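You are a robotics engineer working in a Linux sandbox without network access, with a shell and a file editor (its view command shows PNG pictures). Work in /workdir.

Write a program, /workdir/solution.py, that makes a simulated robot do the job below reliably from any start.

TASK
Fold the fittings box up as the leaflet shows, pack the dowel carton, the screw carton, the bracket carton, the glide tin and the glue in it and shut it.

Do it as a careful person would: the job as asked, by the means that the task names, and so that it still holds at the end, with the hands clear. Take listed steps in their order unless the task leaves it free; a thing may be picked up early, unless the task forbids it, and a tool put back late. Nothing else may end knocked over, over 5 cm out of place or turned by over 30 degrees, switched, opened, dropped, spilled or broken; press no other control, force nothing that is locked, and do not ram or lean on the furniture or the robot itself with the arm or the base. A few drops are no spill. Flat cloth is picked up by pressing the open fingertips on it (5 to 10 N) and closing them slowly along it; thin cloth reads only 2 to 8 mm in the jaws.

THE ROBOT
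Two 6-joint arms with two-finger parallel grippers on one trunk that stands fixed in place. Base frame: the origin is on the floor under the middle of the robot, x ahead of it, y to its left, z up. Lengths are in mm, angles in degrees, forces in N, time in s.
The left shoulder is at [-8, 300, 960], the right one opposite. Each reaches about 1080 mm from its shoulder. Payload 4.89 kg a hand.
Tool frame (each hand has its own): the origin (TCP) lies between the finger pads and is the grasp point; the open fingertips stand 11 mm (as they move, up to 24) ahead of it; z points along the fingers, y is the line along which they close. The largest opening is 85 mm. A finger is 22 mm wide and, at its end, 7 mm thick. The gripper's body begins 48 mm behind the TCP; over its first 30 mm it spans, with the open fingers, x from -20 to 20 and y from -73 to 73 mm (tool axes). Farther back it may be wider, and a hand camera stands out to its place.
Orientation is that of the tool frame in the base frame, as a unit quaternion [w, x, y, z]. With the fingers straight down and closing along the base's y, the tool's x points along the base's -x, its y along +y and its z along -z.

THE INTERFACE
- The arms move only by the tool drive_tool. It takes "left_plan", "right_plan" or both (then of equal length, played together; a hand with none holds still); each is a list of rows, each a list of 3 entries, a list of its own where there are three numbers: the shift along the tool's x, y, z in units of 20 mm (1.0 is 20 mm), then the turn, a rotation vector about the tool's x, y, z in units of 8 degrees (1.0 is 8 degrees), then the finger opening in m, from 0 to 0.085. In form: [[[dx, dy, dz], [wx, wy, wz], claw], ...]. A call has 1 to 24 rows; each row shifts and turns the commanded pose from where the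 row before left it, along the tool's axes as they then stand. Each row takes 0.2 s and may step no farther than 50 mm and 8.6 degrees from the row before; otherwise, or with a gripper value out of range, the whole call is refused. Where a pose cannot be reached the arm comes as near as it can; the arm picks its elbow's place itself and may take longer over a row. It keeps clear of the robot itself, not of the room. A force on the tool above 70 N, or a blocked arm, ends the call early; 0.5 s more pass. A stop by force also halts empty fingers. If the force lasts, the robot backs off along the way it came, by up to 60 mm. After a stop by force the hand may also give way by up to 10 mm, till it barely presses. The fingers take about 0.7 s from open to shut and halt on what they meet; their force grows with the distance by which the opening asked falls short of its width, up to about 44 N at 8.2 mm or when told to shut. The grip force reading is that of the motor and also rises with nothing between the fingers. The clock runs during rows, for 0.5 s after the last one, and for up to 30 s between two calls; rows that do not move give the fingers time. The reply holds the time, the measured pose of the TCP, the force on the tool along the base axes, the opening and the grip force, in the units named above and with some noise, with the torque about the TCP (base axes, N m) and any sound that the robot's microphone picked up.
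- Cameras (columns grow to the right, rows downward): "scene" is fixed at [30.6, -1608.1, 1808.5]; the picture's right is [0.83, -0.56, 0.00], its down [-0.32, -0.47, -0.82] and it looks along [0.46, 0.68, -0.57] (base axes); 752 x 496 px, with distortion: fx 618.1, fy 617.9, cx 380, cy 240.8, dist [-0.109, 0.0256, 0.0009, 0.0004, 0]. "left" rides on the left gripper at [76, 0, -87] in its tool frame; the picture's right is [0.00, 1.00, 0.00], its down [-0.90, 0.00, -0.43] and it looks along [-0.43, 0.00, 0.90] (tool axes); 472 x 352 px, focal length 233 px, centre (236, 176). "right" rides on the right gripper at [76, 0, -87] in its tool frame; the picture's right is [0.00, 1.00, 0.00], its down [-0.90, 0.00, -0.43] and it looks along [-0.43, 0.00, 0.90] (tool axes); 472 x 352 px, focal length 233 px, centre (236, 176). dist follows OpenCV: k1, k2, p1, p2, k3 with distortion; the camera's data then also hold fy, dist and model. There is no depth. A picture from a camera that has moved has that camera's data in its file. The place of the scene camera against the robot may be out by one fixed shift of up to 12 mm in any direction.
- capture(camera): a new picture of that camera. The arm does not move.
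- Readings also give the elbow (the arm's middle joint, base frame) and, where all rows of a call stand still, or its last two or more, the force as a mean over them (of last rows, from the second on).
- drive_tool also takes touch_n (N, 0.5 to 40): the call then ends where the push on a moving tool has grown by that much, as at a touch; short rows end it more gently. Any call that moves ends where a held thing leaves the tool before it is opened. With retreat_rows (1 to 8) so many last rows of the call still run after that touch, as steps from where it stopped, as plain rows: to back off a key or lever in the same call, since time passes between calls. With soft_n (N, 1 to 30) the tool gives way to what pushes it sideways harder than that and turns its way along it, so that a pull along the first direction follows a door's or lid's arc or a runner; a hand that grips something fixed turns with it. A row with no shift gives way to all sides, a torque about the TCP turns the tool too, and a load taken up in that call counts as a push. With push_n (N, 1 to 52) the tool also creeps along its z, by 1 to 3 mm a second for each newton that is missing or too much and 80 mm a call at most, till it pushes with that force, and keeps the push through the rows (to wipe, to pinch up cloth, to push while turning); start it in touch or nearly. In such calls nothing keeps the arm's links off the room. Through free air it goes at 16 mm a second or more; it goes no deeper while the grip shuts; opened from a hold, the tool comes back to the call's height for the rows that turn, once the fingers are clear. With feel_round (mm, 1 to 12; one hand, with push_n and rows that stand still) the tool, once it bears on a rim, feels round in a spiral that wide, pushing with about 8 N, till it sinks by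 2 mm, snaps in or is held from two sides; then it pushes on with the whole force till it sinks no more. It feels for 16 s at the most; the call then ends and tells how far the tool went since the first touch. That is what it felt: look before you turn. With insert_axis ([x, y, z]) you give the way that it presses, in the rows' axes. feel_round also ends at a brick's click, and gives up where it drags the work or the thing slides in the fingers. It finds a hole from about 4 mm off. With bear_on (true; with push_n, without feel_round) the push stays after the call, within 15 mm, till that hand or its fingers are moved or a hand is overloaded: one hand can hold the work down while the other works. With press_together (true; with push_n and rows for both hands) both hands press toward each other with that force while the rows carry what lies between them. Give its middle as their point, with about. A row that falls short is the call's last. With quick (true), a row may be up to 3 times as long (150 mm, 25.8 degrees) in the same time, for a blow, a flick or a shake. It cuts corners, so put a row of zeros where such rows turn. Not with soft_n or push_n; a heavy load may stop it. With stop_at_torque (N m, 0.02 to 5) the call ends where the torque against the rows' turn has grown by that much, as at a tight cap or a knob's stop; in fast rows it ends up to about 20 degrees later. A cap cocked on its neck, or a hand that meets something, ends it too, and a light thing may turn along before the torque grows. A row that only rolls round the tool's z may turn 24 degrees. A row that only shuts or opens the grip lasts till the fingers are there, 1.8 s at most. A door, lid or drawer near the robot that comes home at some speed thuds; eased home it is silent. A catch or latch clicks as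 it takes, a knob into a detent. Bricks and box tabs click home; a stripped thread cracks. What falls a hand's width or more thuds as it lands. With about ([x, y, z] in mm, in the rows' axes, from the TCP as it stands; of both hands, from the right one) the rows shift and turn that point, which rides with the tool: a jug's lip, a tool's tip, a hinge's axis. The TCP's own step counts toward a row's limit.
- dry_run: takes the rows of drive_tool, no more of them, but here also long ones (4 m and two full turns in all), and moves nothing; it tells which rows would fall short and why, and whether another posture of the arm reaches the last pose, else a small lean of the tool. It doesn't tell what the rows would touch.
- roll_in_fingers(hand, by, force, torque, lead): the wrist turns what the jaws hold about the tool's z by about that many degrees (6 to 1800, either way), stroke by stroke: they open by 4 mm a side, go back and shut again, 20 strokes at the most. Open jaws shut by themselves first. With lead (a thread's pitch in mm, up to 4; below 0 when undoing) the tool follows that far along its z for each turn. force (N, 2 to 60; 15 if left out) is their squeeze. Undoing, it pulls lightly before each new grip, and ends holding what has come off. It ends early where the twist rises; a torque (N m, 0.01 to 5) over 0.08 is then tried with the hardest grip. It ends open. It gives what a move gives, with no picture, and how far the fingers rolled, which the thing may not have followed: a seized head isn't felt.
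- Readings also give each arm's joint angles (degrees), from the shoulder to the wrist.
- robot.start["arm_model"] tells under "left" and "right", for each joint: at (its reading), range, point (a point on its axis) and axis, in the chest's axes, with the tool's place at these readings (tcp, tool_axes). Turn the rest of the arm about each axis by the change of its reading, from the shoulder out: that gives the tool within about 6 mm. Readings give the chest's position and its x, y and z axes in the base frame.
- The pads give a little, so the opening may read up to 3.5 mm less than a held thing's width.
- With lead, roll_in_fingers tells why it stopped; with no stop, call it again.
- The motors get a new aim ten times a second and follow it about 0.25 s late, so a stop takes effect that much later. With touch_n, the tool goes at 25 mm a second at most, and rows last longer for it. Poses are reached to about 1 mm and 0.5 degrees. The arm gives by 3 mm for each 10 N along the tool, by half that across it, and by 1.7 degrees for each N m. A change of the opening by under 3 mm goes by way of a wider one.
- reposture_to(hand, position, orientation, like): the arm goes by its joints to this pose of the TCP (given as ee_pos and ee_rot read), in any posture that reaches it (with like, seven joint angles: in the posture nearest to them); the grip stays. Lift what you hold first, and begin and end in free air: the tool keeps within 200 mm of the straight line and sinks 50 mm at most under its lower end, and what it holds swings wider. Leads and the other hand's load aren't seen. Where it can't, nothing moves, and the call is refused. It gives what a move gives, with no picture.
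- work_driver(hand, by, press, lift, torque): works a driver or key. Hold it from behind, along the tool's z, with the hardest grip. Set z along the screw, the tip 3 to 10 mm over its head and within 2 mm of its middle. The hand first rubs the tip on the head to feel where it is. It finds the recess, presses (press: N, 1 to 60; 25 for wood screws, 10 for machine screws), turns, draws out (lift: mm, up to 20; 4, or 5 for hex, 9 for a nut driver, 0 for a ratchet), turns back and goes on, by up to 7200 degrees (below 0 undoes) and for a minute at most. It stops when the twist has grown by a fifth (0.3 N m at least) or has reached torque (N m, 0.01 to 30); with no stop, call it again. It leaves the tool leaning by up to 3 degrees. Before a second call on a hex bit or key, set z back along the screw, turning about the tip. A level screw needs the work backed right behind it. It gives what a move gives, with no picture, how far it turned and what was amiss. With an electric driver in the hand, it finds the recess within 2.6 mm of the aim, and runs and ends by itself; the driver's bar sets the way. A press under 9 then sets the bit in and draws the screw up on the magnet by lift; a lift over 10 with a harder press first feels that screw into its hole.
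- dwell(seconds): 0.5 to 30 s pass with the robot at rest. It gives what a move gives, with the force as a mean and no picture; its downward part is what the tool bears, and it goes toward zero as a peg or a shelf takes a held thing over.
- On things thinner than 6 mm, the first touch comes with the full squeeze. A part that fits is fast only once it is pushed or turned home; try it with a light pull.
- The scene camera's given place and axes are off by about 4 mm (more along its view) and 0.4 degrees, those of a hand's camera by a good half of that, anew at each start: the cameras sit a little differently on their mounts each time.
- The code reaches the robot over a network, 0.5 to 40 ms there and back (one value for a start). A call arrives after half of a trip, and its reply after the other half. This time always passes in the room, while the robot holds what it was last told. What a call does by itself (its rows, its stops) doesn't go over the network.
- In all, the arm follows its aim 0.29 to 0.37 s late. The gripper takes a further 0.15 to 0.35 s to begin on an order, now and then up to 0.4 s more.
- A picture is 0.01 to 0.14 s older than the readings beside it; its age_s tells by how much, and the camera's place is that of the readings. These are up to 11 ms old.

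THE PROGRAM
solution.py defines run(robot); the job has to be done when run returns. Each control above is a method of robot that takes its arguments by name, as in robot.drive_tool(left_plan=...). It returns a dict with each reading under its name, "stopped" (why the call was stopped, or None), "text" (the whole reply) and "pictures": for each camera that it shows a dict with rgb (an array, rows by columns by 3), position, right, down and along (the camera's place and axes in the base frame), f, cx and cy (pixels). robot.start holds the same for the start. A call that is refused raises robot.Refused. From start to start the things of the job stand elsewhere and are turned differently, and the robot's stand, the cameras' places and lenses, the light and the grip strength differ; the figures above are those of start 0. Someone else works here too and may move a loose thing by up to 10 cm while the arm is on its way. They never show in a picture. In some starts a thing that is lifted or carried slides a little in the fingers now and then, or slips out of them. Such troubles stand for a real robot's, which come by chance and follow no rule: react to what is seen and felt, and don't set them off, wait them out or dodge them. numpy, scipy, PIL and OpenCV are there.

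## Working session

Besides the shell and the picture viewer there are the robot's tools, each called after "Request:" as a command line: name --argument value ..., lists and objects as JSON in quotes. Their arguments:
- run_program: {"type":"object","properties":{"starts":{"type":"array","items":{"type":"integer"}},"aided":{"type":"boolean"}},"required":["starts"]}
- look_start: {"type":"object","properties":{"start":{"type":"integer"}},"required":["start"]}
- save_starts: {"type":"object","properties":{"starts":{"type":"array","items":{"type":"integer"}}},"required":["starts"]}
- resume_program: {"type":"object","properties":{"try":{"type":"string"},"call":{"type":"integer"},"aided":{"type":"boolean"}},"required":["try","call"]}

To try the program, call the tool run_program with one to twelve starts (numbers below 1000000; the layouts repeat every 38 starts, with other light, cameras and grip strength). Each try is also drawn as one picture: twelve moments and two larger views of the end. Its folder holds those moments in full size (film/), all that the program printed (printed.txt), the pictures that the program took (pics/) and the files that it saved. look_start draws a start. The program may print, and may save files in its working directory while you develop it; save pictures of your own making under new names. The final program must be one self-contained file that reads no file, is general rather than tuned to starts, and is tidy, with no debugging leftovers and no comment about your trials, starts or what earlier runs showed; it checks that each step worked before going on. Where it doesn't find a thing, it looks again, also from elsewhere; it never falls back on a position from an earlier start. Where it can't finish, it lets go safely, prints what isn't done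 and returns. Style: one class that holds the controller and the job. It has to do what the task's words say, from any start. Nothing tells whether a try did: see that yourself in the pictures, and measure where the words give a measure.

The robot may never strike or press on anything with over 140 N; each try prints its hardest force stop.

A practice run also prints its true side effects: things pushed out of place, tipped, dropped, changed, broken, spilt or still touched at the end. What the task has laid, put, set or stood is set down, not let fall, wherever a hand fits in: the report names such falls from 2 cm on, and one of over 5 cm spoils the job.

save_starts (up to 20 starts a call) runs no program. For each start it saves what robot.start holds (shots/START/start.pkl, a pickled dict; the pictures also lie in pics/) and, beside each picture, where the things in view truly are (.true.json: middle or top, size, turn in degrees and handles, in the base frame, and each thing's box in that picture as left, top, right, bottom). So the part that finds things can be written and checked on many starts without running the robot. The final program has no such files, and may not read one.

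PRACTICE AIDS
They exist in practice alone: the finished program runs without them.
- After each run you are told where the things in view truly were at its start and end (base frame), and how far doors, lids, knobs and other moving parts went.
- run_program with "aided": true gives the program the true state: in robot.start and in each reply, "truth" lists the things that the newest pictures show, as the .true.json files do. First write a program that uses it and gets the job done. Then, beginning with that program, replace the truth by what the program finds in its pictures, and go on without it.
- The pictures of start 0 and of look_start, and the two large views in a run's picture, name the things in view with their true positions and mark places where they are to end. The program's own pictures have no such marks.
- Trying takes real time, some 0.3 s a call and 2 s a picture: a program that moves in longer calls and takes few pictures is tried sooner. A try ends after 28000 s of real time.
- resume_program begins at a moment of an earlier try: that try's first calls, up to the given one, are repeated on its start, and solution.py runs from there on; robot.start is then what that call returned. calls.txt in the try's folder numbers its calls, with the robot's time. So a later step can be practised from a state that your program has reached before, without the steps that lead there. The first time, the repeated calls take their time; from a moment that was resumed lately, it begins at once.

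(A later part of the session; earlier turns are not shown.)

View /workdir/v/a.png

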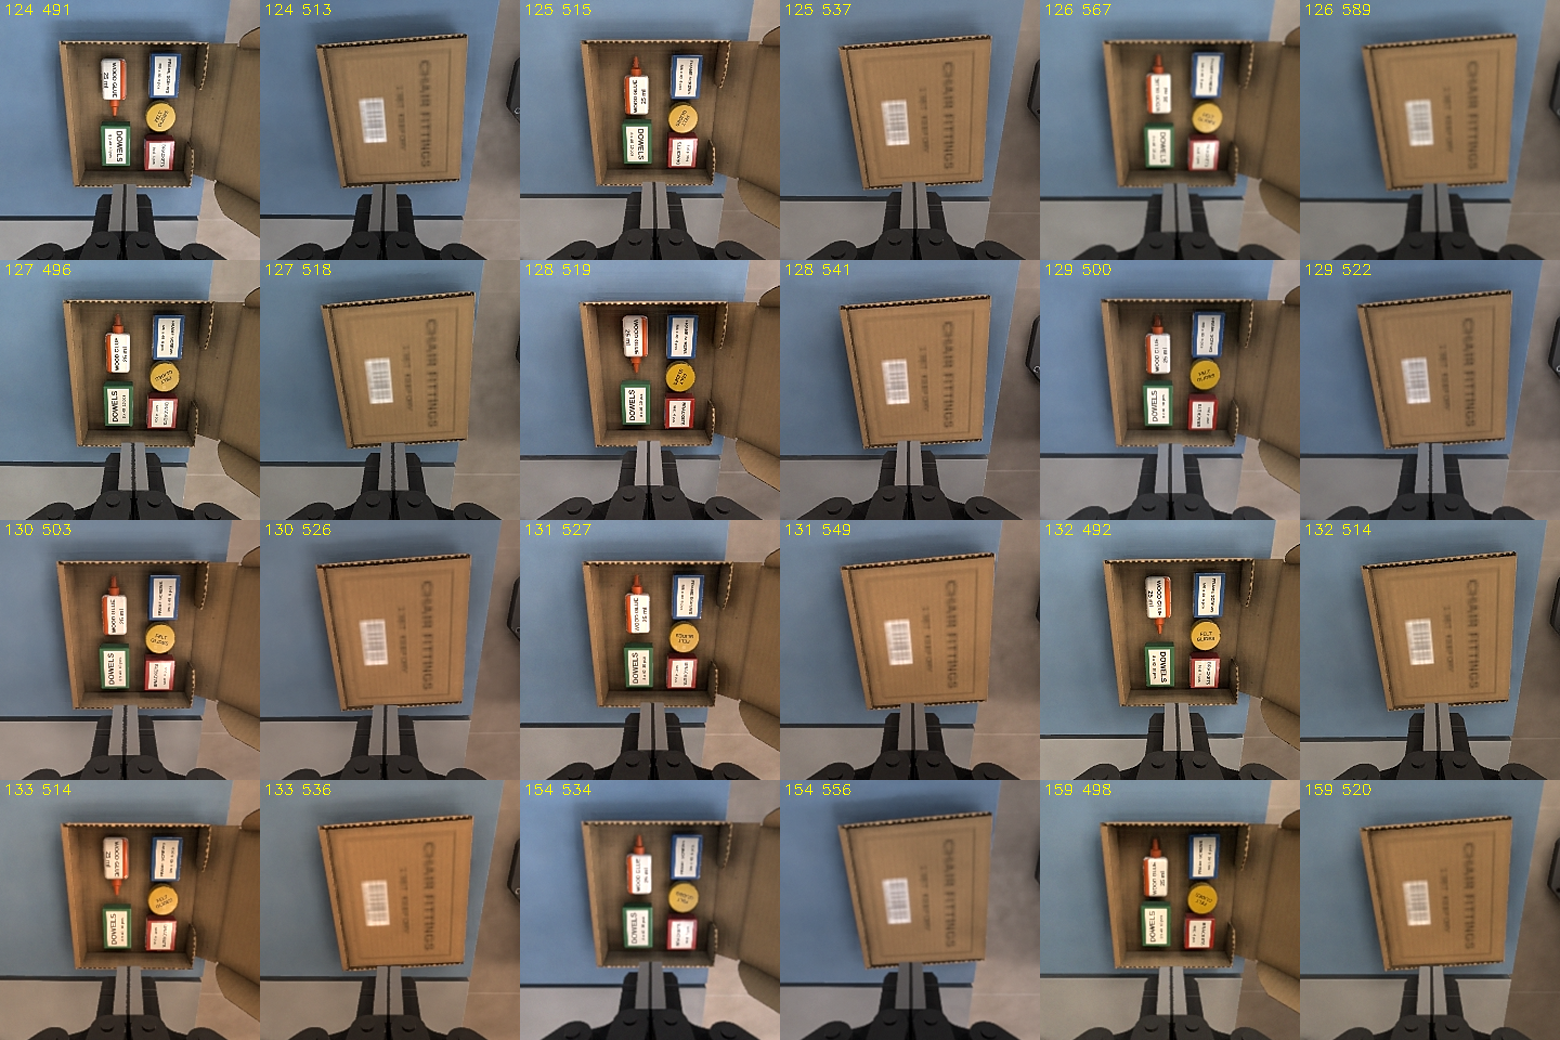

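View /workdir/v/b.png

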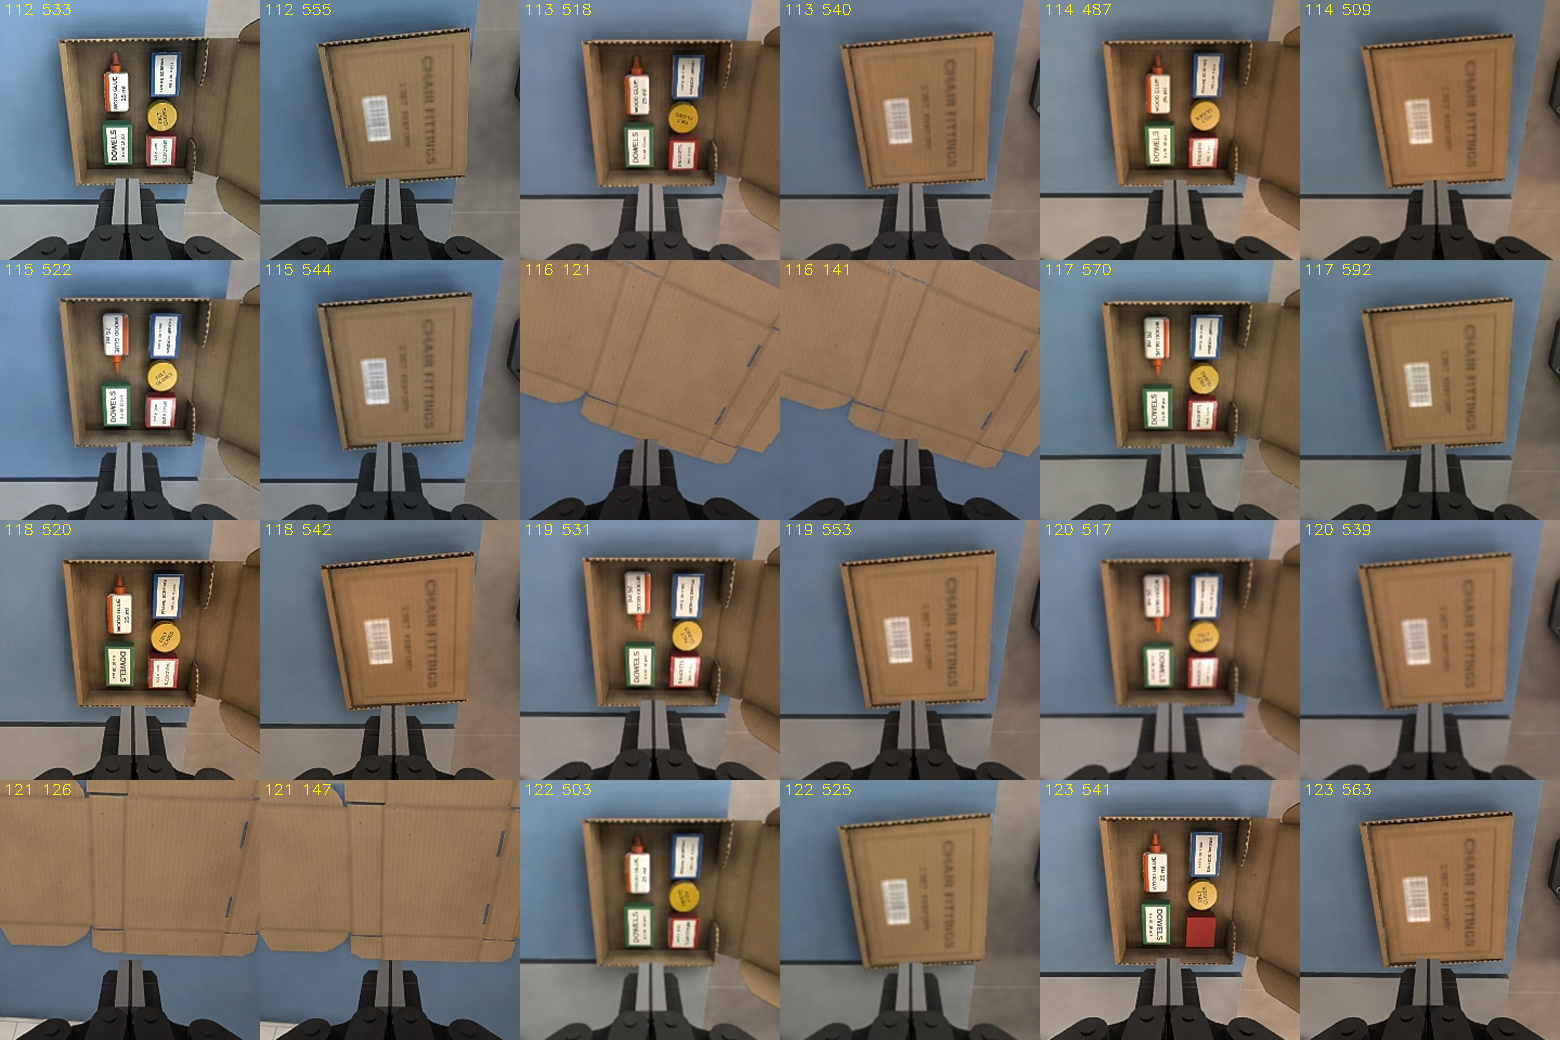

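Request:
run_program --starts '[1008,1009,1010,1011,1012,1013,1014,1015,1016,1017,1018,1019]'

```text
start 1008: the program ran to its end; ended at 1117 s after 485 calls; force stops 0; side effects: none; picture: runs/072_start1008/film.png
truly, at the start (base frame, mm): fittings box middle [848.0, -437.0, 741.0], turned 179.0 degrees; dowel carton middle [752.0, -182.0, 753.0], turned -90.0 degrees; fittings box inside top [848.0, -439.0, 743.0], turned 179.0 degrees; screw carton middle [834.0, -166.0, 752.0], turned 42.0 degrees; bracket carton middle [971.0, -152.0, 754.0], turned 23.0 degrees; glide tin middle [777.0, -75.0, 751.0], turned -146.0 degrees; glue middle [865.0, -40.0, 750.0], turned 50.0 degrees; fittings box right back ear middle [720.0, -552.0, 741.0], turned to 0.0 degrees (shut 90.0, open 0.0); fittings box right side middle [722.0, -436.0, 741.0], turned to 0.0 degrees (shut 90.0, open 0.0); fittings box right lid wing middle [729.0, -667.0, 741.0], turned to 0.0 degrees (shut 90.0, open 0.0); fittings box back wall middle [847.0, -554.0, 741.0], turned to -0.0 degrees (shut 90.0, open 0.0); fittings box right front ear middle [723.0, -318.0, 741.0], turned to -0.0 degrees (shut 90.0, open 0.0); fittings box lid middle [846.0, -665.0, 741.0], turned to 0.0 degrees (shut 90.0, open 0.0)
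truly, at the end (base frame, mm): fittings box middle [751.0, -43.0, 741.0], turned 96.0 degrees; dowel carton middle [777.0, 8.0, 756.0], turned -84.0 degrees; fittings box inside top [749.0, -43.0, 743.0], turned 96.0 degrees; bracket carton middle [705.0, 10.0, 757.0], turned 96.0 degrees; glue middle [784.0, -82.0, 753.0], turned 95.0 degrees; fittings box lid middle [747.0, -44.0, 789.0], turned to 91.3 degrees (shut 90.0, open 0.0); fittings box wall top middle [839.0, -34.0, 792.0], turned to 82.3 degrees (shut 90.0, open 0.0); fittings box left lid wing middle [759.0, -141.0, 769.0], turned to 87.9 degrees (shut 90.0, open 0.0); fittings box left side middle [761.0, -144.0, 767.0], turned to 90.0 degrees (shut 90.0, open 0.0); fittings box inner wall middle [835.0, -35.0, 768.0], turned to 96.8 degrees (shut 90.0, open 0.0); fittings box front wall middle [842.0, -34.0, 767.0], turned to 89.5 degrees (shut 90.0, open 0.0); fittings box back wall middle [660.0, -53.0, 767.0], turned to 90.5 degrees (shut 90.0, open 0.0); fittings box right front ear middle [832.0, 38.0, 767.0], turned to 89.6 degrees (shut 90.0, open 0.0); fittings box right side middle [741.0, 58.0, 767.0], turned to 89.9 degrees (shut 90.0, open 0.0)
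truly, parts that move: fittings box right back ear turns from 90 (shut) to 0 (open) degrees: 0 at the start, -68.2 to 158.6 on the way, 90.6 at the end; fittings box right side turns from 90 (shut) to 0 (open) degrees: 0 at the start, -0.8 to 157.6 on the way, 89.9 at the end; fittings box right lid wing turns from 90 (shut) to 0 (open) degrees: 0 at the start, 0 to 110.2 on the way, 87.9 at the end; fittings box back wall turns from 90 (shut) to 0 (open) degrees: -0 at the start, -0.2 to 90.5 on the way, 90.5 at the end; fittings box right front ear turns from 90 (shut) to 0 (open) degrees: -0 at the start, -68.2 to 157.9 on the way, 89.6 at the end; fittings box lid turns from 90 (shut) to 0 (open) degrees: 0 at the start, -0.1 to 91.3 on the way, 91.3 at the end; fittings box lid flap turns from 90 (shut) to 0 (open) degrees: 0 at the start, -0.1 to 165.1 on the way, 98.5 at the end; fittings box front wall turns from 90 (shut) to 0 (open) degrees: -0 at the start, -0.1 to 90.5 on the way, 89.5 at the end
The box is folded, packed and shut.

start 1009: the program ran to its end; ended at 1123 s after 492 calls; force stops 0; side effects: none; picture: runs/072_start1009/film.png
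truly, at the start (base frame, mm): fittings box middle [845.0, -482.0, 741.0], turned 156.0 degrees; dowel carton middle [775.0, -120.0, 753.0], turned 91.0 degrees; fittings box inside top [845.0, -484.0, 743.0], turned 156.0 degrees; screw carton middle [874.0, -66.0, 752.0], turned 122.0 degrees; bracket carton middle [746.0, 18.0, 754.0], turned 172.0 degrees; glide tin middle [701.0, -227.0, 751.0], turned -44.0 degrees; glue middle [869.0, -196.0, 750.0], turned 159.0 degrees; fittings box right back ear middle [682.0, -537.0, 741.0], turned to 0.0 degrees (shut 90.0, open 0.0); fittings box right side middle [730.0, -431.0, 741.0], turned to 0.0 degrees (shut 90.0, open 0.0); fittings box right lid wing middle [645.0, -646.0, 741.0], turned to 0.0 degrees (shut 90.0, open 0.0); fittings box back wall middle [798.0, -589.0, 741.0], turned to -0.0 degrees (shut 90.0, open 0.0); fittings box right front ear middle [778.0, -323.0, 741.0], turned to -0.0 degrees (shut 90.0, open 0.0); fittings box lid middle [752.0, -691.0, 741.0], turned to 0.0 degrees (shut 90.0, open 0.0); fittings box front wall middle [893.0, -376.0, 741.0], turned to -0.0 degrees (shut 90.0, open 0.0); fittings box lid flap middle [709.0, -789.0, 741.0], turned to 0.0 degrees (shut 90.0, open 0.0); fittings box wall top middle [904.0, -350.0, 741.0], turned to -0.0 degrees (shut 90.0, open 0.0)
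truly, at the end (base frame, mm): fittings box middle [750.0, -43.0, 741.0], turned 94.0 degrees; dowel carton middle [776.0, 5.0, 756.0], turned 94.0 degrees; fittings box inside top [748.0, -43.0, 743.0], turned 94.0 degrees; screw carton middle [718.0, -105.0, 755.0], turned -85.0 degrees; bracket carton middle [705.0, 10.0, 757.0], turned -85.0 degrees; glide tin middle [710.0, -45.0, 754.0], turned 41.0 degrees; fittings box lid middle [746.0, -44.0, 788.0], turned to 91.9 degrees (shut 90.0, open 0.0); fittings box wall top middle [838.0, -36.0, 792.0], turned to 82.6 degrees (shut 90.0, open 0.0); fittings box left lid wing middle [756.0, -141.0, 768.0], turned to 87.9 degrees (shut 90.0, open 0.0); fittings box left side middle [758.0, -144.0, 767.0], turned to 89.9 degrees (shut 90.0, open 0.0); fittings box inner wall middle [835.0, -37.0, 768.0], turned to 96.5 degrees (shut 90.0, open 0.0); fittings box front wall middle [842.0, -36.0, 767.0], turned to 89.5 degrees (shut 90.0, open 0.0); fittings box back wall middle [659.0, -50.0, 767.0], turned to 90.5 degrees (shut 90.0, open 0.0); fittings box right front ear middle [833.0, 36.0, 767.0], turned to 89.6 degrees (shut 90.0, open 0.0); fittings box right side middle [742.0, 58.0, 767.0], turned to 89.9 degrees (shut 90.0, open 0.0)
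truly, parts that move: fittings box right back ear turns from 90 (shut) to 0 (open) degrees: 0 at the start, -68.9 to 156.2 on the way, 89.3 at the end; fittings box right side turns from 90 (shut) to 0 (open) degrees: 0 at the start, -0.1 to 157.9 on the way, 89.9 at the end; fittings box right lid wing turns from 90 (shut) to 0 (open) degrees: 0 at the start, 0 to 108.7 on the way, 87.9 at the end; fittings box back wall turns from 90 (shut) to 0 (open) degrees: -0 at the start, -0.2 to 90.5 on the way, 90.5 at the end; fittings box right front ear turns from 90 (shut) to 0 (open) degrees: -0 at the start, -69 to 159.6 on the way, 89.6 at the end; fittings box lid turns from 90 (shut) to 0 (open) degrees: 0 at the start, -0.2 to 91.9 on the way, 91.9 at the end; fittings box front wall turns from 90 (shut) to 0 (open) degrees: -0 at the start, -0 to 90.5 on the way, 89.5 at the end; fittings box lid flap turns from 90 (shut) to 0 (open) degrees: 0 at the start, -0.1 to 165.8 on the way, 98.8 at the end
The box is folded, packed and shut.

start 1010: the program ran to its end; ended at 1000 s after 442 calls; force stops 0; side effects: none; picture: runs/072_start1010/film.png
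truly, at the start (base frame, mm): fittings box middle [778.0, -465.0, 741.0], turned -162.0 degrees; dowel carton middle [678.0, -221.0, 753.0], turned 44.0 degrees; fittings box inside top [779.0, -467.0, 743.0], turned -162.0 degrees; screw carton middle [892.0, -201.0, 752.0], turned 79.0 degrees; bracket carton middle [790.0, -201.0, 754.0], turned -9.0 degrees; glide tin middle [740.0, -73.0, 751.0], turned 175.0 degrees; glue middle [816.0, -102.0, 750.0], turned 51.0 degrees; fittings box right front ear middle [622.0, -392.0, 741.0], turned to -0.0 degrees (shut 90.0, open 0.0); fittings box right side middle [657.0, -504.0, 741.0], turned to 0.0 degrees (shut 90.0, open 0.0); fittings box right back ear middle [693.0, -614.0, 741.0], turned to 0.0 degrees (shut 90.0, open 0.0)
truly, at the end (base frame, mm): fittings box middle [731.0, -72.0, 741.0], turned 95.0 degrees; dowel carton middle [757.0, -23.0, 756.0], turned 95.0 degrees; fittings box inside top [729.0, -72.0, 743.0], turned 95.0 degrees; bracket carton middle [686.0, -18.0, 757.0], turned 95.0 degrees; glide tin middle [691.0, -74.0, 754.0], turned -121.0 degrees; glue middle [764.0, -113.0, 753.0], turned 94.0 degrees; fittings box lid middle [726.0, -72.0, 788.0], turned to 91.5 degrees (shut 90.0, open 0.0); fittings box wall top middle [819.0, -64.0, 792.0], turned to 82.6 degrees (shut 90.0, open 0.0); fittings box left lid wing middle [737.0, -169.0, 769.0], turned to 87.9 degrees (shut 90.0, open 0.0); fittings box left side middle [739.0, -173.0, 767.0], turned to 89.6 degrees (shut 90.0, open 0.0); fittings box inner wall middle [815.0, -65.0, 768.0], turned to 96.5 degrees (shut 90.0, open 0.0); fittings box front wall middle [822.0, -64.0, 767.0], turned to 89.5 degrees (shut 90.0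, open 0.0); fittings box left front ear middle [825.0, -137.0, 767.0], turned to 89.6 degrees (shut 90.0, open 0.0); fittings box back wall middle [640.0, -79.0, 767.0], turned to 90.5 degrees (shut 90.0, open 0.0); fittings box right side middle [722.0, 29.0, 767.0], turned to 89.9 degrees (shut 90.0, open 0.0)
truly, parts that move: fittings box right front ear turns from 90 (shut) to 0 (open) degrees: -0 at the start, -68.4 to 157.4 on the way, 89.6 at the end; fittings box right side turns from 90 (shut) to 0 (open) degrees: 0 at the start, 0 to 157.7 on the way, 89.9 at the end; fittings box right back ear turns from 90 (shut) to 0 (open) degrees: 0 at the start, -68.4 to 159.8 on the way, 89.9 at the end; fittings box right lid wing turns from 90 (shut) to 0 (open) degrees: 0 at the start, 0 to 109.7 on the way, 87.9 at the end; fittings box lid flap turns from 90 (shut) to 0 (open) degrees: 0 at the start, -0.1 to 164.6 on the way, 98.1 at the end; fittings box lid turns from 90 (shut) to 0 (open) degrees: 0 at the start, -0.1 to 91.5 on the way, 91.5 at the end; fittings box front wall turns from 90 (shut) to 0 (open) degrees: -0 at the start, -0 to 90.5 on the way, 89.5 at the end; fittings box back wall turns from 90 (shut) to 0 (open) degrees: -0 at the start, -0.2 to 90.5 on the way, 90.5 at the end
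The box is folded, packed and shut.

start 1011: the program ran to its end; ended at 1098 s after 476 calls; force stops 0; side effects: none; picture: runs/072_start1011/film.png
truly, at the start (base frame, mm): fittings box middle [845.0, -383.0, 741.0], turned 178.0 degrees; dowel carton middle [911.0, -103.0, 753.0], turned -77.0 degrees; fittings box inside top [845.0, -385.0, 743.0], turned 178.0 degrees; screw carton middle [636.0, -255.0, 752.0], turned -102.0 degrees; bracket carton middle [674.0, -149.0, 754.0], turned 94.0 degrees; glide tin middle [797.0, -25.0, 751.0], turned 136.0 degrees; glue middle [793.0, -141.0, 750.0], turned -7.0 degrees; fittings box right back ear middle [713.0, -494.0, 741.0], turned to 0.0 degrees (shut 90.0, open 0.0); fittings box right side middle [718.0, -378.0, 741.0], turned to 0.0 degrees (shut 90.0, open 0.0); fittings box right lid wing middle [719.0, -609.0, 741.0], turned to 0.0 degrees (shut 90.0, open 0.0); fittings box right front ear middle [723.0, -260.0, 741.0], turned to -0.0 degrees (shut 90.0, open 0.0)
truly, at the end (base frame, mm): fittings box middle [736.0, -71.0, 741.0], turned 94.0 degrees; dowel carton middle [762.0, -24.0, 756.0], turned -86.0 degrees; fittings box inside top [734.0, -71.0, 743.0], turned 94.0 degrees; screw carton middle [701.0, -131.0, 755.0], turned -86.0 degrees; bracket carton middle [694.0, -18.0, 757.0], turned 95.0 degrees; glide tin middle [697.0, -74.0, 754.0], turned -156.0 degrees; glue middle [769.0, -111.0, 753.0], turned 95.0 degrees; fittings box lid middle [731.0, -71.0, 789.0], turned to 91.1 degrees (shut 90.0, open 0.0); fittings box wall top middle [824.0, -64.0, 792.0], turned to 82.5 degrees (shut 90.0, open 0.0); fittings box left lid wing middle [742.0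, -169.0, 769.0], turned to 87.9 degrees (shut 90.0, open 0.0); fittings box inner wall middle [820.0, -64.0, 768.0], turned to 96.6 degrees (shut 90.0, open 0.0); fittings box left side middle [744.0, -172.0, 767.0], turned to 89.9 degrees (shut 90.0, open 0.0); fittings box front wall middle [827.0, -64.0, 767.0], turned to 89.5 degrees (shut 90.0, open 0.0); fittings box back wall middle [645.0, -78.0, 767.0], turned to 90.5 degrees (shut 90.0, open 0.0); fittings box left back ear middle [654.0, -151.0, 767.0], turned to 90.1 degrees (shut 90.0, open 0.0); fittings box right front ear middle [818.0, 8.0, 767.0], turned to 89.6 degrees (shut 90.0, open 0.0)
truly, parts that move: fittings box right back ear turns from 90 (shut) to 0 (open) degrees: 0 at the start, -67.2 to 160.1 on the way, 91.3 at the end; fittings box right side turns from 90 (shut) to 0 (open) degrees: 0 at the start, 0 to 157.3 on the way, 89.9 at the end; fittings box right lid wing turns from 90 (shut) to 0 (open) degrees: 0 at the start, 0 to 110.6 on the way, 87.9 at the end; fittings box right front ear turns from 90 (shut) to 0 (open) degrees: -0 at the start, -67.2 to 154.1 on the way, 89.6 at the end; fittings box lid flap turns from 90 (shut) to 0 (open) degrees: 0 at the start, -0.1 to 166.1 on the way, 98 at the end; fittings box back wall turns from 90 (shut) to 0 (open) degrees: -0 at the start, -0.2 to 90.5 on the way, 90.5 at the end; fittings box lid turns from 90 (shut) to 0 (open) degrees: 0 at the start, -0.2 to 91.1 on the way, 91.1 at the end; fittings box inner wall turns from 90 (shut) to 0 (open) degrees: -0 at the start, -0.4 to 109.4 on the way, 96.6 at the end
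The box is folded, packed and shut.

start 1012: the program ran to its end; ended at 1051 s after 473 calls; force stops 0; side effects: none; picture: runs/072_start1012/film.png
truly, at the start (base frame, mm): fittings box middle [810.0, -505.0, 741.0], turned 161.0 degrees; dowel carton middle [732.0, -168.0, 753.0], turned 15.0 degrees; fittings box inside top [810.0, -507.0, 743.0], turned 161.0 degrees; screw carton middle [887.0, -254.0, 752.0], turned 15.0 degrees; bracket carton middle [827.0, -26.0, 754.0], turned -44.0 degrees; glide tin middle [688.0, -81.0, 751.0], turned -85.0 degrees; glue middle [915.0, -174.0, 750.0], turned -24.0 degrees; fittings box right back ear middle [653.0, -574.0, 741.0], turned to 0.0 degrees (shut 90.0, open 0.0); fittings box right side middle [691.0, -464.0, 741.0], turned to 0.0 degrees (shut 90.0, open 0.0); fittings box right lid wing middle [624.0, -686.0, 741.0], turned to 0.0 degrees (shut 90.0, open 0.0); fittings box right front ear middle [729.0, -353.0, 741.0], turned to -0.0 degrees (shut 90.0, open 0.0)
truly, at the end (base frame, mm): fittings box middle [736.0, -73.0, 741.0], turned 94.0 degrees; dowel carton middle [763.0, -25.0, 756.0], turned 95.0 degrees; fittings box inside top [734.0, -73.0, 743.0], turned 94.0 degrees; screw carton middle [700.0, -132.0, 755.0], turned 94.0 degrees; bracket carton middle [691.0, -20.0, 757.0], turned 94.0 degrees; glide tin middle [695.0, -75.0, 754.0], turned -17.0 degrees; fittings box lid middle [731.0, -73.0, 789.0], turned to 91.2 degrees (shut 90.0, open 0.0); fittings box wall top middle [824.0, -66.0, 792.0], turned to 83.0 degrees (shut 90.0, open 0.0); fittings box left lid wing middle [741.0, -170.0, 769.0], turned to 87.9 degrees (shut 90.0, open 0.0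); fittings box left side middle [743.0, -174.0, 767.0], turned to 89.6 degrees (shut 90.0, open 0.0); fittings box inner wall middle [820.0, -67.0, 768.0], turned to 96.1 degrees (shut 90.0, open 0.0); fittings box front wall middle [827.0, -66.0, 767.0], turned to 89.5 degrees (shut 90.0, open 0.0); fittings box left front ear middle [829.0, -138.0, 767.0], turned to 89.6 degrees (shut 90.0, open 0.0); fittings box back wall middle [645.0, -79.0, 767.0], turned to 90.5 degrees (shut 90.0, open 0.0); fittings box right front ear middle [819.0, 6.0, 767.0], turned to 89.6 degrees (shut 90.0, open 0.0); fittings box right side middle [728.0, 29.0, 767.0], turned to 89.9 degrees (shut 90.0, open 0.0)
truly, parts that move: fittings box right back ear turns from 90 (shut) to 0 (open) degrees: 0 at the start, -69 to 158.5 on the way, 90.2 at the end; fittings box right side turns from 90 (shut) to 0 (open) degrees: 0 at the start, 0 to 157.9 on the way, 89.9 at the end; fittings box right lid wing turns from 90 (shut) to 0 (open) degrees: 0 at the start, 0 to 108.2 on the way, 87.9 at the end; fittings box right front ear turns from 90 (shut) to 0 (open) degrees: -0 at the start, -69 to 158.1 on the way, 89.6 at the end; fittings box lid flap turns from 90 (shut) to 0 (open) degrees: 0 at the start, -0.1 to 165.4 on the way, 98.6 at the end; fittings box lid turns from 90 (shut) to 0 (open) degrees: 0 at the start, -0.3 to 91.2 on the way, 91.2 at the end; fittings box left lid wing turns from 90 (shut) to 0 (open) degrees: 0 at the start, 0 to 111 on the way, 87.9 at the end; fittings box back wall turns from 90 (shut) to 0 (open) degrees: -0 at the start, -0.2 to 90.5 on the way, 90.5 at the end
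The box is folded, packed and shut.

start 1013: the program ran to its end; ended at 1063 s after 481 calls; force stops 0; side effects: none; picture: runs/072_start1013/film.png
truly, at the start (base frame, mm): fittings box middle [851.0, -481.0, 741.0], turned 163.0 degrees; dowel carton middle [723.0, -254.0, 753.0], turned -68.0 degrees; fittings box inside top [851.0, -483.0, 743.0], turned 163.0 degrees; screw carton middle [897.0, -232.0, 752.0], turned -1.0 degrees; bracket carton middle [731.0, -34.0, 754.0], turned -27.0 degrees; glide tin middle [981.0, -203.0, 751.0], turned 63.0 degrees; glue middle [936.0, -102.0, 750.0], turned 66.0 degrees; fittings box right back ear middle [696.0, -556.0, 741.0], turned to 0.0 degrees (shut 90.0, open 0.0); fittings box right lid wing middle [672.0, -669.0, 741.0], turned to 0.0 degrees (shut 90.0, open 0.0); fittings box right side middle [730.0, -444.0, 741.0], turned to 0.0 degrees (shut 90.0, open 0.0)
truly, at the end (base frame, mm): fittings box middle [752.0, -41.0, 741.0], turned 95.0 degrees; dowel carton middle [779.0, 6.0, 756.0], turned 94.0 degrees; fittings box inside top [751.0, -41.0, 743.0], turned 95.0 degrees; bracket carton middle [709.0, 14.0, 757.0], turned 94.0 degrees; glide tin middle [713.0, -45.0, 754.0], turned 139.0 degrees; glue middle [785.0, -83.0, 753.0], turned 95.0 degrees; fittings box lid middle [748.0, -42.0, 788.0], turned to 91.5 degrees (shut 90.0, open 0.0); fittings box wall top middle [841.0, -34.0, 792.0], turned to 81.6 degrees (shut 90.0, open 0.0); fittings box left lid wing middle [758.0, -139.0, 769.0], turned to 87.9 degrees (shut 90.0, open 0.0); fittings box left side middle [761.0, -143.0, 767.0], turned to 89.8 degrees (shut 90.0, open 0.0); fittings box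 inner wall middle [837.0, -35.0, 768.0], turned to 97.5 degrees (shut 90.0, open 0.0); fittings box front wall middle [844.0, -34.0, 767.0], turned to 89.5 degrees (shut 90.0, open 0.0); fittings box back wall middle [661.0, -49.0, 767.0], turned to 90.5 degrees (shut 90.0, open 0.0); fittings box right front ear middle [835.0, 38.0, 767.0], turned to 89.6 degrees (shut 90.0, open 0.0); fittings box right side middle [744.0, 60.0, 767.0], turned to 89.9 degrees (shut 90.0, open 0.0)
truly, parts that move: fittings box right back ear turns from 90 (shut) to 0 (open) degrees: 0 at the start, -69.5 to 158.2 on the way, 89.9 at the end; fittings box right lid wing turns from 90 (shut) to 0 (open) degrees: 0 at the start, 0 to 110.5 on the way, 87.9 at the end; fittings box right side turns from 90 (shut) to 0 (open) degrees: 0 at the start, -0.2 to 158 on the way, 89.9 at the end; fittings box lid flap turns from 90 (shut) to 0 (open) degrees: 0 at the start, -0.1 to 165.2 on the way, 97.5 at the end; fittings box lid turns from 90 (shut) to 0 (open) degrees: 0 at the start, -0.3 to 91.5 on the way, 91.5 at the end; fittings box left lid wing turns from 90 (shut) to 0 (open) degrees: 0 at the start, 0 to 109.1 on the way, 87.9 at the end; fittings box back wall turns from 90 (shut) to 0 (open) degrees: -0 at the start, -0.2 to 90.5 on the way, 90.5 at the end; fittings box right front ear turns from 90 (shut) to 0 (open) degrees: -0 at the start, -69.5 to 159 on the way, 89.6 at the end
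The dowel carton slipped; picking it up again.
The box is folded, packed and shut.

start 1014: the program ran to its end; ended at 1153 s after 513 calls; force stops 0; side effects: none; picture: runs/072_start1014/film.png
truly, at the start (base frame, mm): fittings box middle [790.0, -547.0, 741.0], turned 179.0 degrees; dowel carton middle [715.0, -188.0, 753.0], turned 64.0 degrees; fittings box inside top [790.0, -548.0, 743.0], turned 179.0 degrees; screw carton middle [871.0, -25.0, 752.0], turned -30.0 degrees; bracket carton middle [651.0, -311.0, 754.0], turned 123.0 degrees; glide tin middle [870.0, -257.0, 751.0], turned 142.0 degrees; glue middle [978.0, -243.0, 750.0], turned -176.0 degrees; fittings box right front ear middle [667.0, -426.0, 741.0], turned to -0.0 degrees (shut 90.0, open 0.0); fittings box right side middle [663.0, -543.0, 741.0], turned to 0.0 degrees (shut 90.0, open 0.0); fittings box right back ear middle [661.0, -659.0, 741.0], turned to 0.0 degrees (shut 90.0, open 0.0); fittings box front wall middle [793.0, -430.0, 741.0], turned to -0.0 degrees (shut 90.0, open 0.0); fittings box wall top middle [794.0, -401.0, 741.0], turned to -0.0 degrees (shut 90.0, open 0.0); fittings box inner wall middle [795.0, -374.0, 741.0], turned to -0.0 degrees (shut 90.0, open 0.0)
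truly, at the end (base frame, mm): fittings box middle [735.0, -73.0, 741.0], turned 94.0 degrees; dowel carton middle [764.0, -25.0, 756.0], turned 94.0 degrees; fittings box inside top [733.0, -73.0, 743.0], turned 94.0 degrees; screw carton middle [699.0, -133.0, 755.0], turned 94.0 degrees; bracket carton middle [692.0, -20.0, 757.0], turned -86.0 degrees; glue middle [768.0, -117.0, 753.0], turned -86.0 degrees; fittings box lid middle [730.0, -73.0, 788.0], turned to 91.9 degrees (shut 90.0, open 0.0); fittings box wall top middle [823.0, -67.0, 792.0], turned to 82.1 degrees (shut 90.0, open 0.0); fittings box left lid wing middle [740.0, -171.0, 768.0], turned to 87.9 degrees (shut 90.0, open 0.0); fittings box inner wall middle [820.0, -67.0, 768.0], turned to 97.0 degrees (shut 90.0, open 0.0); fittings box left side middle [742.0, -174.0, 767.0], turned to 89.7 degrees (shut 90.0, open 0.0); fittings box front wall middle [827.0, -67.0, 767.0], turned to 89.5 degrees (shut 90.0, open 0.0); fittings box left front ear middle [828.0, -139.0, 767.0], turned to 89.6 degrees (shut 90.0, open 0.0); fittings box back wall middle [644.0, -80.0, 767.0], turned to 90.5 degrees (shut 90.0, open 0.0); fittings box right front ear middle [818.0, 5.0, 767.0], turned to 89.6 degrees (shut 90.0, open 0.0); fittings box right side middle [728.0, 28.0, 767.0], turned to 89.9 degrees (shut 90.0, open 0.0)
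truly, parts that move: fittings box right front ear turns from 90 (shut) to 0 (open) degrees: -0 at the start, -69.1 to 156.3 on the way, 89.6 at the end; fittings box right side turns from 90 (shut) to 0 (open) degrees: 0 at the start, 0 to 157.9 on the way, 89.9 at the end; fittings box right back ear turns from 90 (shut) to 0 (open) degrees: 0 at the start, -69 to 159.7 on the way, 90 at the end; fittings box front wall turns from 90 (shut) to 0 (open) degrees: -0 at the start, -0 to 90.5 on the way, 89.5 at the end; fittings box wall top turns from 90 (shut) to 0 (open) degrees: -0 at the start, -0 to 98.5 on the way, 82.1 at the end; fittings box inner wall turns from 90 (shut) to 0 (open) degrees: -0 at the start, -1.1 to 108.6 on the way, 97 at the end; fittings box right lid wing turns from 90 (shut) to 0 (open) degrees: 0 at the start, 0 to 105 on the way, 87.9 at the end; fittings box lid flap turns from 90 (shut) to 0 (open) degrees: 0 at the start, -0.1 to 165.2 on the way, 98.1 at the end
The screw carton slipped; picking it up again.
The dowel carton slipped; picking it up again.
The box is folded, packed and shut.

start 1015: the program ran to its end; ended at 1057 s after 475 calls; force stops 0; side effects: none; picture: runs/072_start1015/film.png
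truly, at the start (base frame, mm): fittings box middle [817.0, -477.0, 741.0], turned -172.0 degrees; dowel carton middle [699.0, -26.0, 753.0], turned 65.0 degrees; fittings box inside top [817.0, -479.0, 743.0], turned -172.0 degrees; screw carton middle [1053.0, -190.0, 752.0], turned -174.0 degrees; bracket carton middle [911.0, -185.0, 754.0], turned -43.0 degrees; glide tin middle [797.0, -28.0, 751.0], turned -133.0 degrees; glue middle [787.0, -131.0, 750.0], turned 42.0 degrees; fittings box right side middle [691.0, -495.0, 741.0], turned to 0.0 degrees (shut 90.0, open 0.0); fittings box right front ear middle [675.0, -378.0, 741.0], turned to -0.0 degrees (shut 90.0, open 0.0); fittings box right back ear middle [708.0, -610.0, 741.0], turned to 0.0 degrees (shut 90.0, open 0.0); fittings box right lid wing middle [733.0, -723.0, 741.0], turned to 0.0 degrees (shut 90.0, open 0.0); fittings box front wall middle [801.0, -362.0, 741.0], turned to -0.0 degrees (shut 90.0, open 0.0); fittings box wall top middle [797.0, -333.0, 741.0], turned to -0.0 degrees (shut 90.0, open 0.0); fittings box back wall middle [833.0, -593.0, 741.0], turned to -0.0 degrees (shut 90.0, open 0.0); fittings box inner wall middle [793.0, -306.0, 741.0], turned to -0.0 degrees (shut 90.0, open 0.0)
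truly, at the end (base frame, mm): fittings box middle [753.0, -43.0, 741.0], turned 95.0 degrees; dowel carton middle [781.0, 4.0, 756.0], turned 95.0 degrees; fittings box inside top [752.0, -44.0, 743.0], turned 95.0 degrees; screw carton middle [717.0, -102.0, 755.0], turned -85.0 degrees; glide tin middle [716.0, -47.0, 754.0], turned -65.0 degrees; glue middle [786.0, -85.0, 753.0], turned 94.0 degrees; fittings box lid middle [749.0, -44.0, 788.0], turned to 91.9 degrees (shut 90.0, open 0.0); fittings box wall top middle [842.0, -36.0, 792.0], turned to 84.0 degrees (shut 90.0, open 0.0); fittings box left lid wing middle [759.0, -141.0, 768.0], turned to 87.9 degrees (shut 90.0, open 0.0); fittings box left side middle [761.0, -145.0, 767.0], turned to 89.6 degrees (shut 90.0, open 0.0); fittings box inner wall middle [838.0, -37.0, 768.0], turned to 95.1 degrees (shut 90.0, open 0.0); fittings box front wall middle [845.0, -36.0, 767.0], turned to 89.5 degrees (shut 90.0, open 0.0); fittings box back wall middle [662.0, -51.0, 767.0], turned to 90.5 degrees (shut 90.0, open 0.0); fittings box right lid wing middle [744.0, 54.0, 768.0], turned to 87.9 degrees (shut 90.0, open 0.0); fittings box right side middle [745.0, 58.0, 767.0], turned to 89.9 degrees (shut 90.0, open 0.0)
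truly, parts that move: fittings box right side turns from 90 (shut) to 0 (open) degrees: 0 at the start, 0 to 157.8 on the way, 89.9 at the end; fittings box right front ear turns from 90 (shut) to 0 (open) degrees: -0 at the start, -68.8 to 160.3 on the way, 89.6 at the end; fittings box right back ear turns from 90 (shut) to 0 (open) degrees: 0 at the start, -68.7 to 157.6 on the way, 89.4 at the end; fittings box right lid wing turns from 90 (shut) to 0 (open) degrees: 0 at the start, 0 to 109.2 on the way, 87.9 at the end; fittings box front wall turns from 90 (shut) to 0 (open) degrees: -0 at the start, -0 to 90.5 on the way, 89.5 at the end; fittings box wall top turns from 90 (shut) to 0 (open) degrees: -0 at the start, -0 to 98.5 on the way, 84 at the end; fittings box back wall turns from 90 (shut) to 0 (open) degrees: -0 at the start, -0.2 to 90.5 on the way, 90.5 at the end; fittings box inner wall turns from 90 (shut) to 0 (open) degrees: -0 at the start, -0 to 109 on the way, 95.1 at the end
The box is folded, packed and shut.

start 1016: the program ran to its end; ended at 1077 s after 488 calls; force stops 0; side effects: none; picture: runs/072_start1016/film.png
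truly, at the start (base frame, mm): fittings box middle [827.0, -449.0, 741.0], turned 149.0 degrees; dowel carton middle [688.0, -199.0, 753.0], turned 64.0 degrees; fittings box inside top [826.0, -450.0, 743.0], turned 149.0 degrees; screw carton middle [911.0, 12.0, 752.0], turned -43.0 degrees; bracket carton middle [676.0, -27.0, 754.0], turned -179.0 degrees; glide tin middle [734.0, -108.0, 751.0], turned -118.0 degrees; glue middle [964.0, -129.0, 750.0], turned 132.0 degrees; fittings box right back ear middle [659.0, -483.0, 741.0], turned to 0.0 degrees (shut 90.0, open 0.0); fittings box right side middle [719.0, -383.0, 741.0], turned to 0.0 degrees (shut 90.0, open 0.0); fittings box right lid wing middle [608.0, -587.0, 741.0], turned to 0.0 degrees (shut 90.0, open 0.0); fittings box right front ear middle [780.0, -283.0, 741.0], turned to -0.0 degrees (shut 90.0, open 0.0); fittings box back wall middle [767.0, -549.0, 741.0], turned to -0.0 degrees (shut 90.0, open 0.0); fittings box lid middle [709.0, -644.0, 741.0], turned to 0.0 degrees (shut 90.0, open 0.0); fittings box front wall middle [887.0, -349.0, 741.0], turned to -0.0 degrees (shut 90.0, open 0.0); fittings box wall top middle [902.0, -325.0, 741.0], turned to -0.0 degrees (shut 90.0, open 0.0); fittings box lid flap middle [654.0, -736.0, 741.0], turned to 0.0 degrees (shut 90.0, open 0.0)
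truly, at the end (base frame, mm): fittings box middle [736.0, -75.0, 741.0], turned 95.0 degrees; dowel carton middle [762.0, -29.0, 756.0], turned 94.0 degrees; fittings box inside top [734.0, -75.0, 743.0], turned 95.0 degrees; screw carton middle [702.0, -133.0, 755.0], turned 94.0 degrees; bracket carton middle [691.0, -24.0, 757.0], turned -85.0 degrees; glide tin middle [694.0, -80.0, 754.0], turned -39.0 degrees; glue middle [768.0, -114.0, 753.0], turned -86.0 degrees; fittings box lid middle [731.0, -75.0, 788.0], turned to 91.7 degrees (shut 90.0, open 0.0); fittings box wall top middle [824.0, -67.0, 792.0], turned to 82.7 degrees (shut 90.0, open 0.0); fittings box left lid wing middle [742.0, -172.0, 769.0], turned to 87.9 degrees (shut 90.0, open 0.0); fittings box left side middle [744.0, -176.0, 767.0], turned to 89.8 degrees (shut 90.0, open 0.0); fittings box inner wall middle [820.0, -68.0, 768.0], turned to 96.4 degrees (shut 90.0, open 0.0); fittings box front wall middle [827.0, -67.0, 767.0], turned to 89.5 degrees (shut 90.0, open 0.0); fittings box left front ear middle [830.0, -139.0, 767.0], turned to 89.6 degrees (shut 90.0, open 0.0); fittings box back wall middle [645.0, -82.0, 767.0], turned to 90.5 degrees (shut 90.0, open 0.0); fittings box right front ear middle [818.0, 5.0, 767.0], turned to 89.6 degrees (shut 90.0, open 0.0)
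truly, parts that move: fittings box right back ear turns from 90 (shut) to 0 (open) degrees: 0 at the start, -69.9 to 157.6 on the way, 89.1 at the end; fittings box right side turns from 90 (shut) to 0 (open) degrees: 0 at the start, 0 to 158.2 on the way, 90 at the end; fittings box right lid wing turns from 90 (shut) to 0 (open) degrees: 0 at the start, 0 to 109.6 on the way, 87.9 at the end; fittings box right front ear turns from 90 (shut) to 0 (open) degrees: -0 at the start, -69.9 to 154.4 on the way, 89.6 at the end; fittings box back wall turns from 90 (shut) to 0 (open) degrees: -0 at the start, -0.2 to 90.5 on the way, 90.5 at the end; fittings box lid turns from 90 (shut) to 0 (open) degrees: 0 at the start, -0.3 to 91.7 on the way, 91.7 at the end; fittings box front wall turns from 90 (shut) to 0 (open) degrees: -0 at the start, -0 to 90.5 on the way, 89.5 at the end; fittings box wall top turns from 90 (shut) to 0 (open) degrees: -0 at the start, -0 to 98.5 on the way, 82.7 at the end
The box is folded, packed and shut.

start 1017: the program ran to its end; ended at 1175 s after 533 calls; force stops 0; side effects: none; picture: runs/072_start1017/film.png
truly, at the start (base frame, mm): fittings box middle [827.0, -504.0, 741.0], turned 172.0 degrees; dowel carton middle [828.0, -230.0, 753.0], turned -46.0 degrees; fittings box inside top [827.0, -506.0, 743.0], turned 172.0 degrees; screw carton middle [924.0, -150.0, 752.0], turned -41.0 degrees; bracket carton middle [1002.0, -12.0, 754.0], turned 17.0 degrees; glide tin middle [698.0, -260.0, 751.0], turned -95.0 degrees; glue middle [927.0, -245.0, 750.0], turned 100.0 degrees; fittings box right back ear middle [686.0, -601.0, 741.0], turned to 0.0 degrees (shut 90.0, open 0.0); fittings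 box right side middle [702.0, -486.0, 741.0], turned to 0.0 degrees (shut 90.0, open 0.0); fittings box right lid wing middle [680.0, -717.0, 741.0], turned to 0.0 degrees (shut 90.0, open 0.0); fittings box right front ear middle [719.0, -370.0, 741.0], turned to -0.0 degrees (shut 90.0, open 0.0); fittings box back wall middle [811.0, -620.0, 741.0], turned to -0.0 degrees (shut 90.0, open 0.0)
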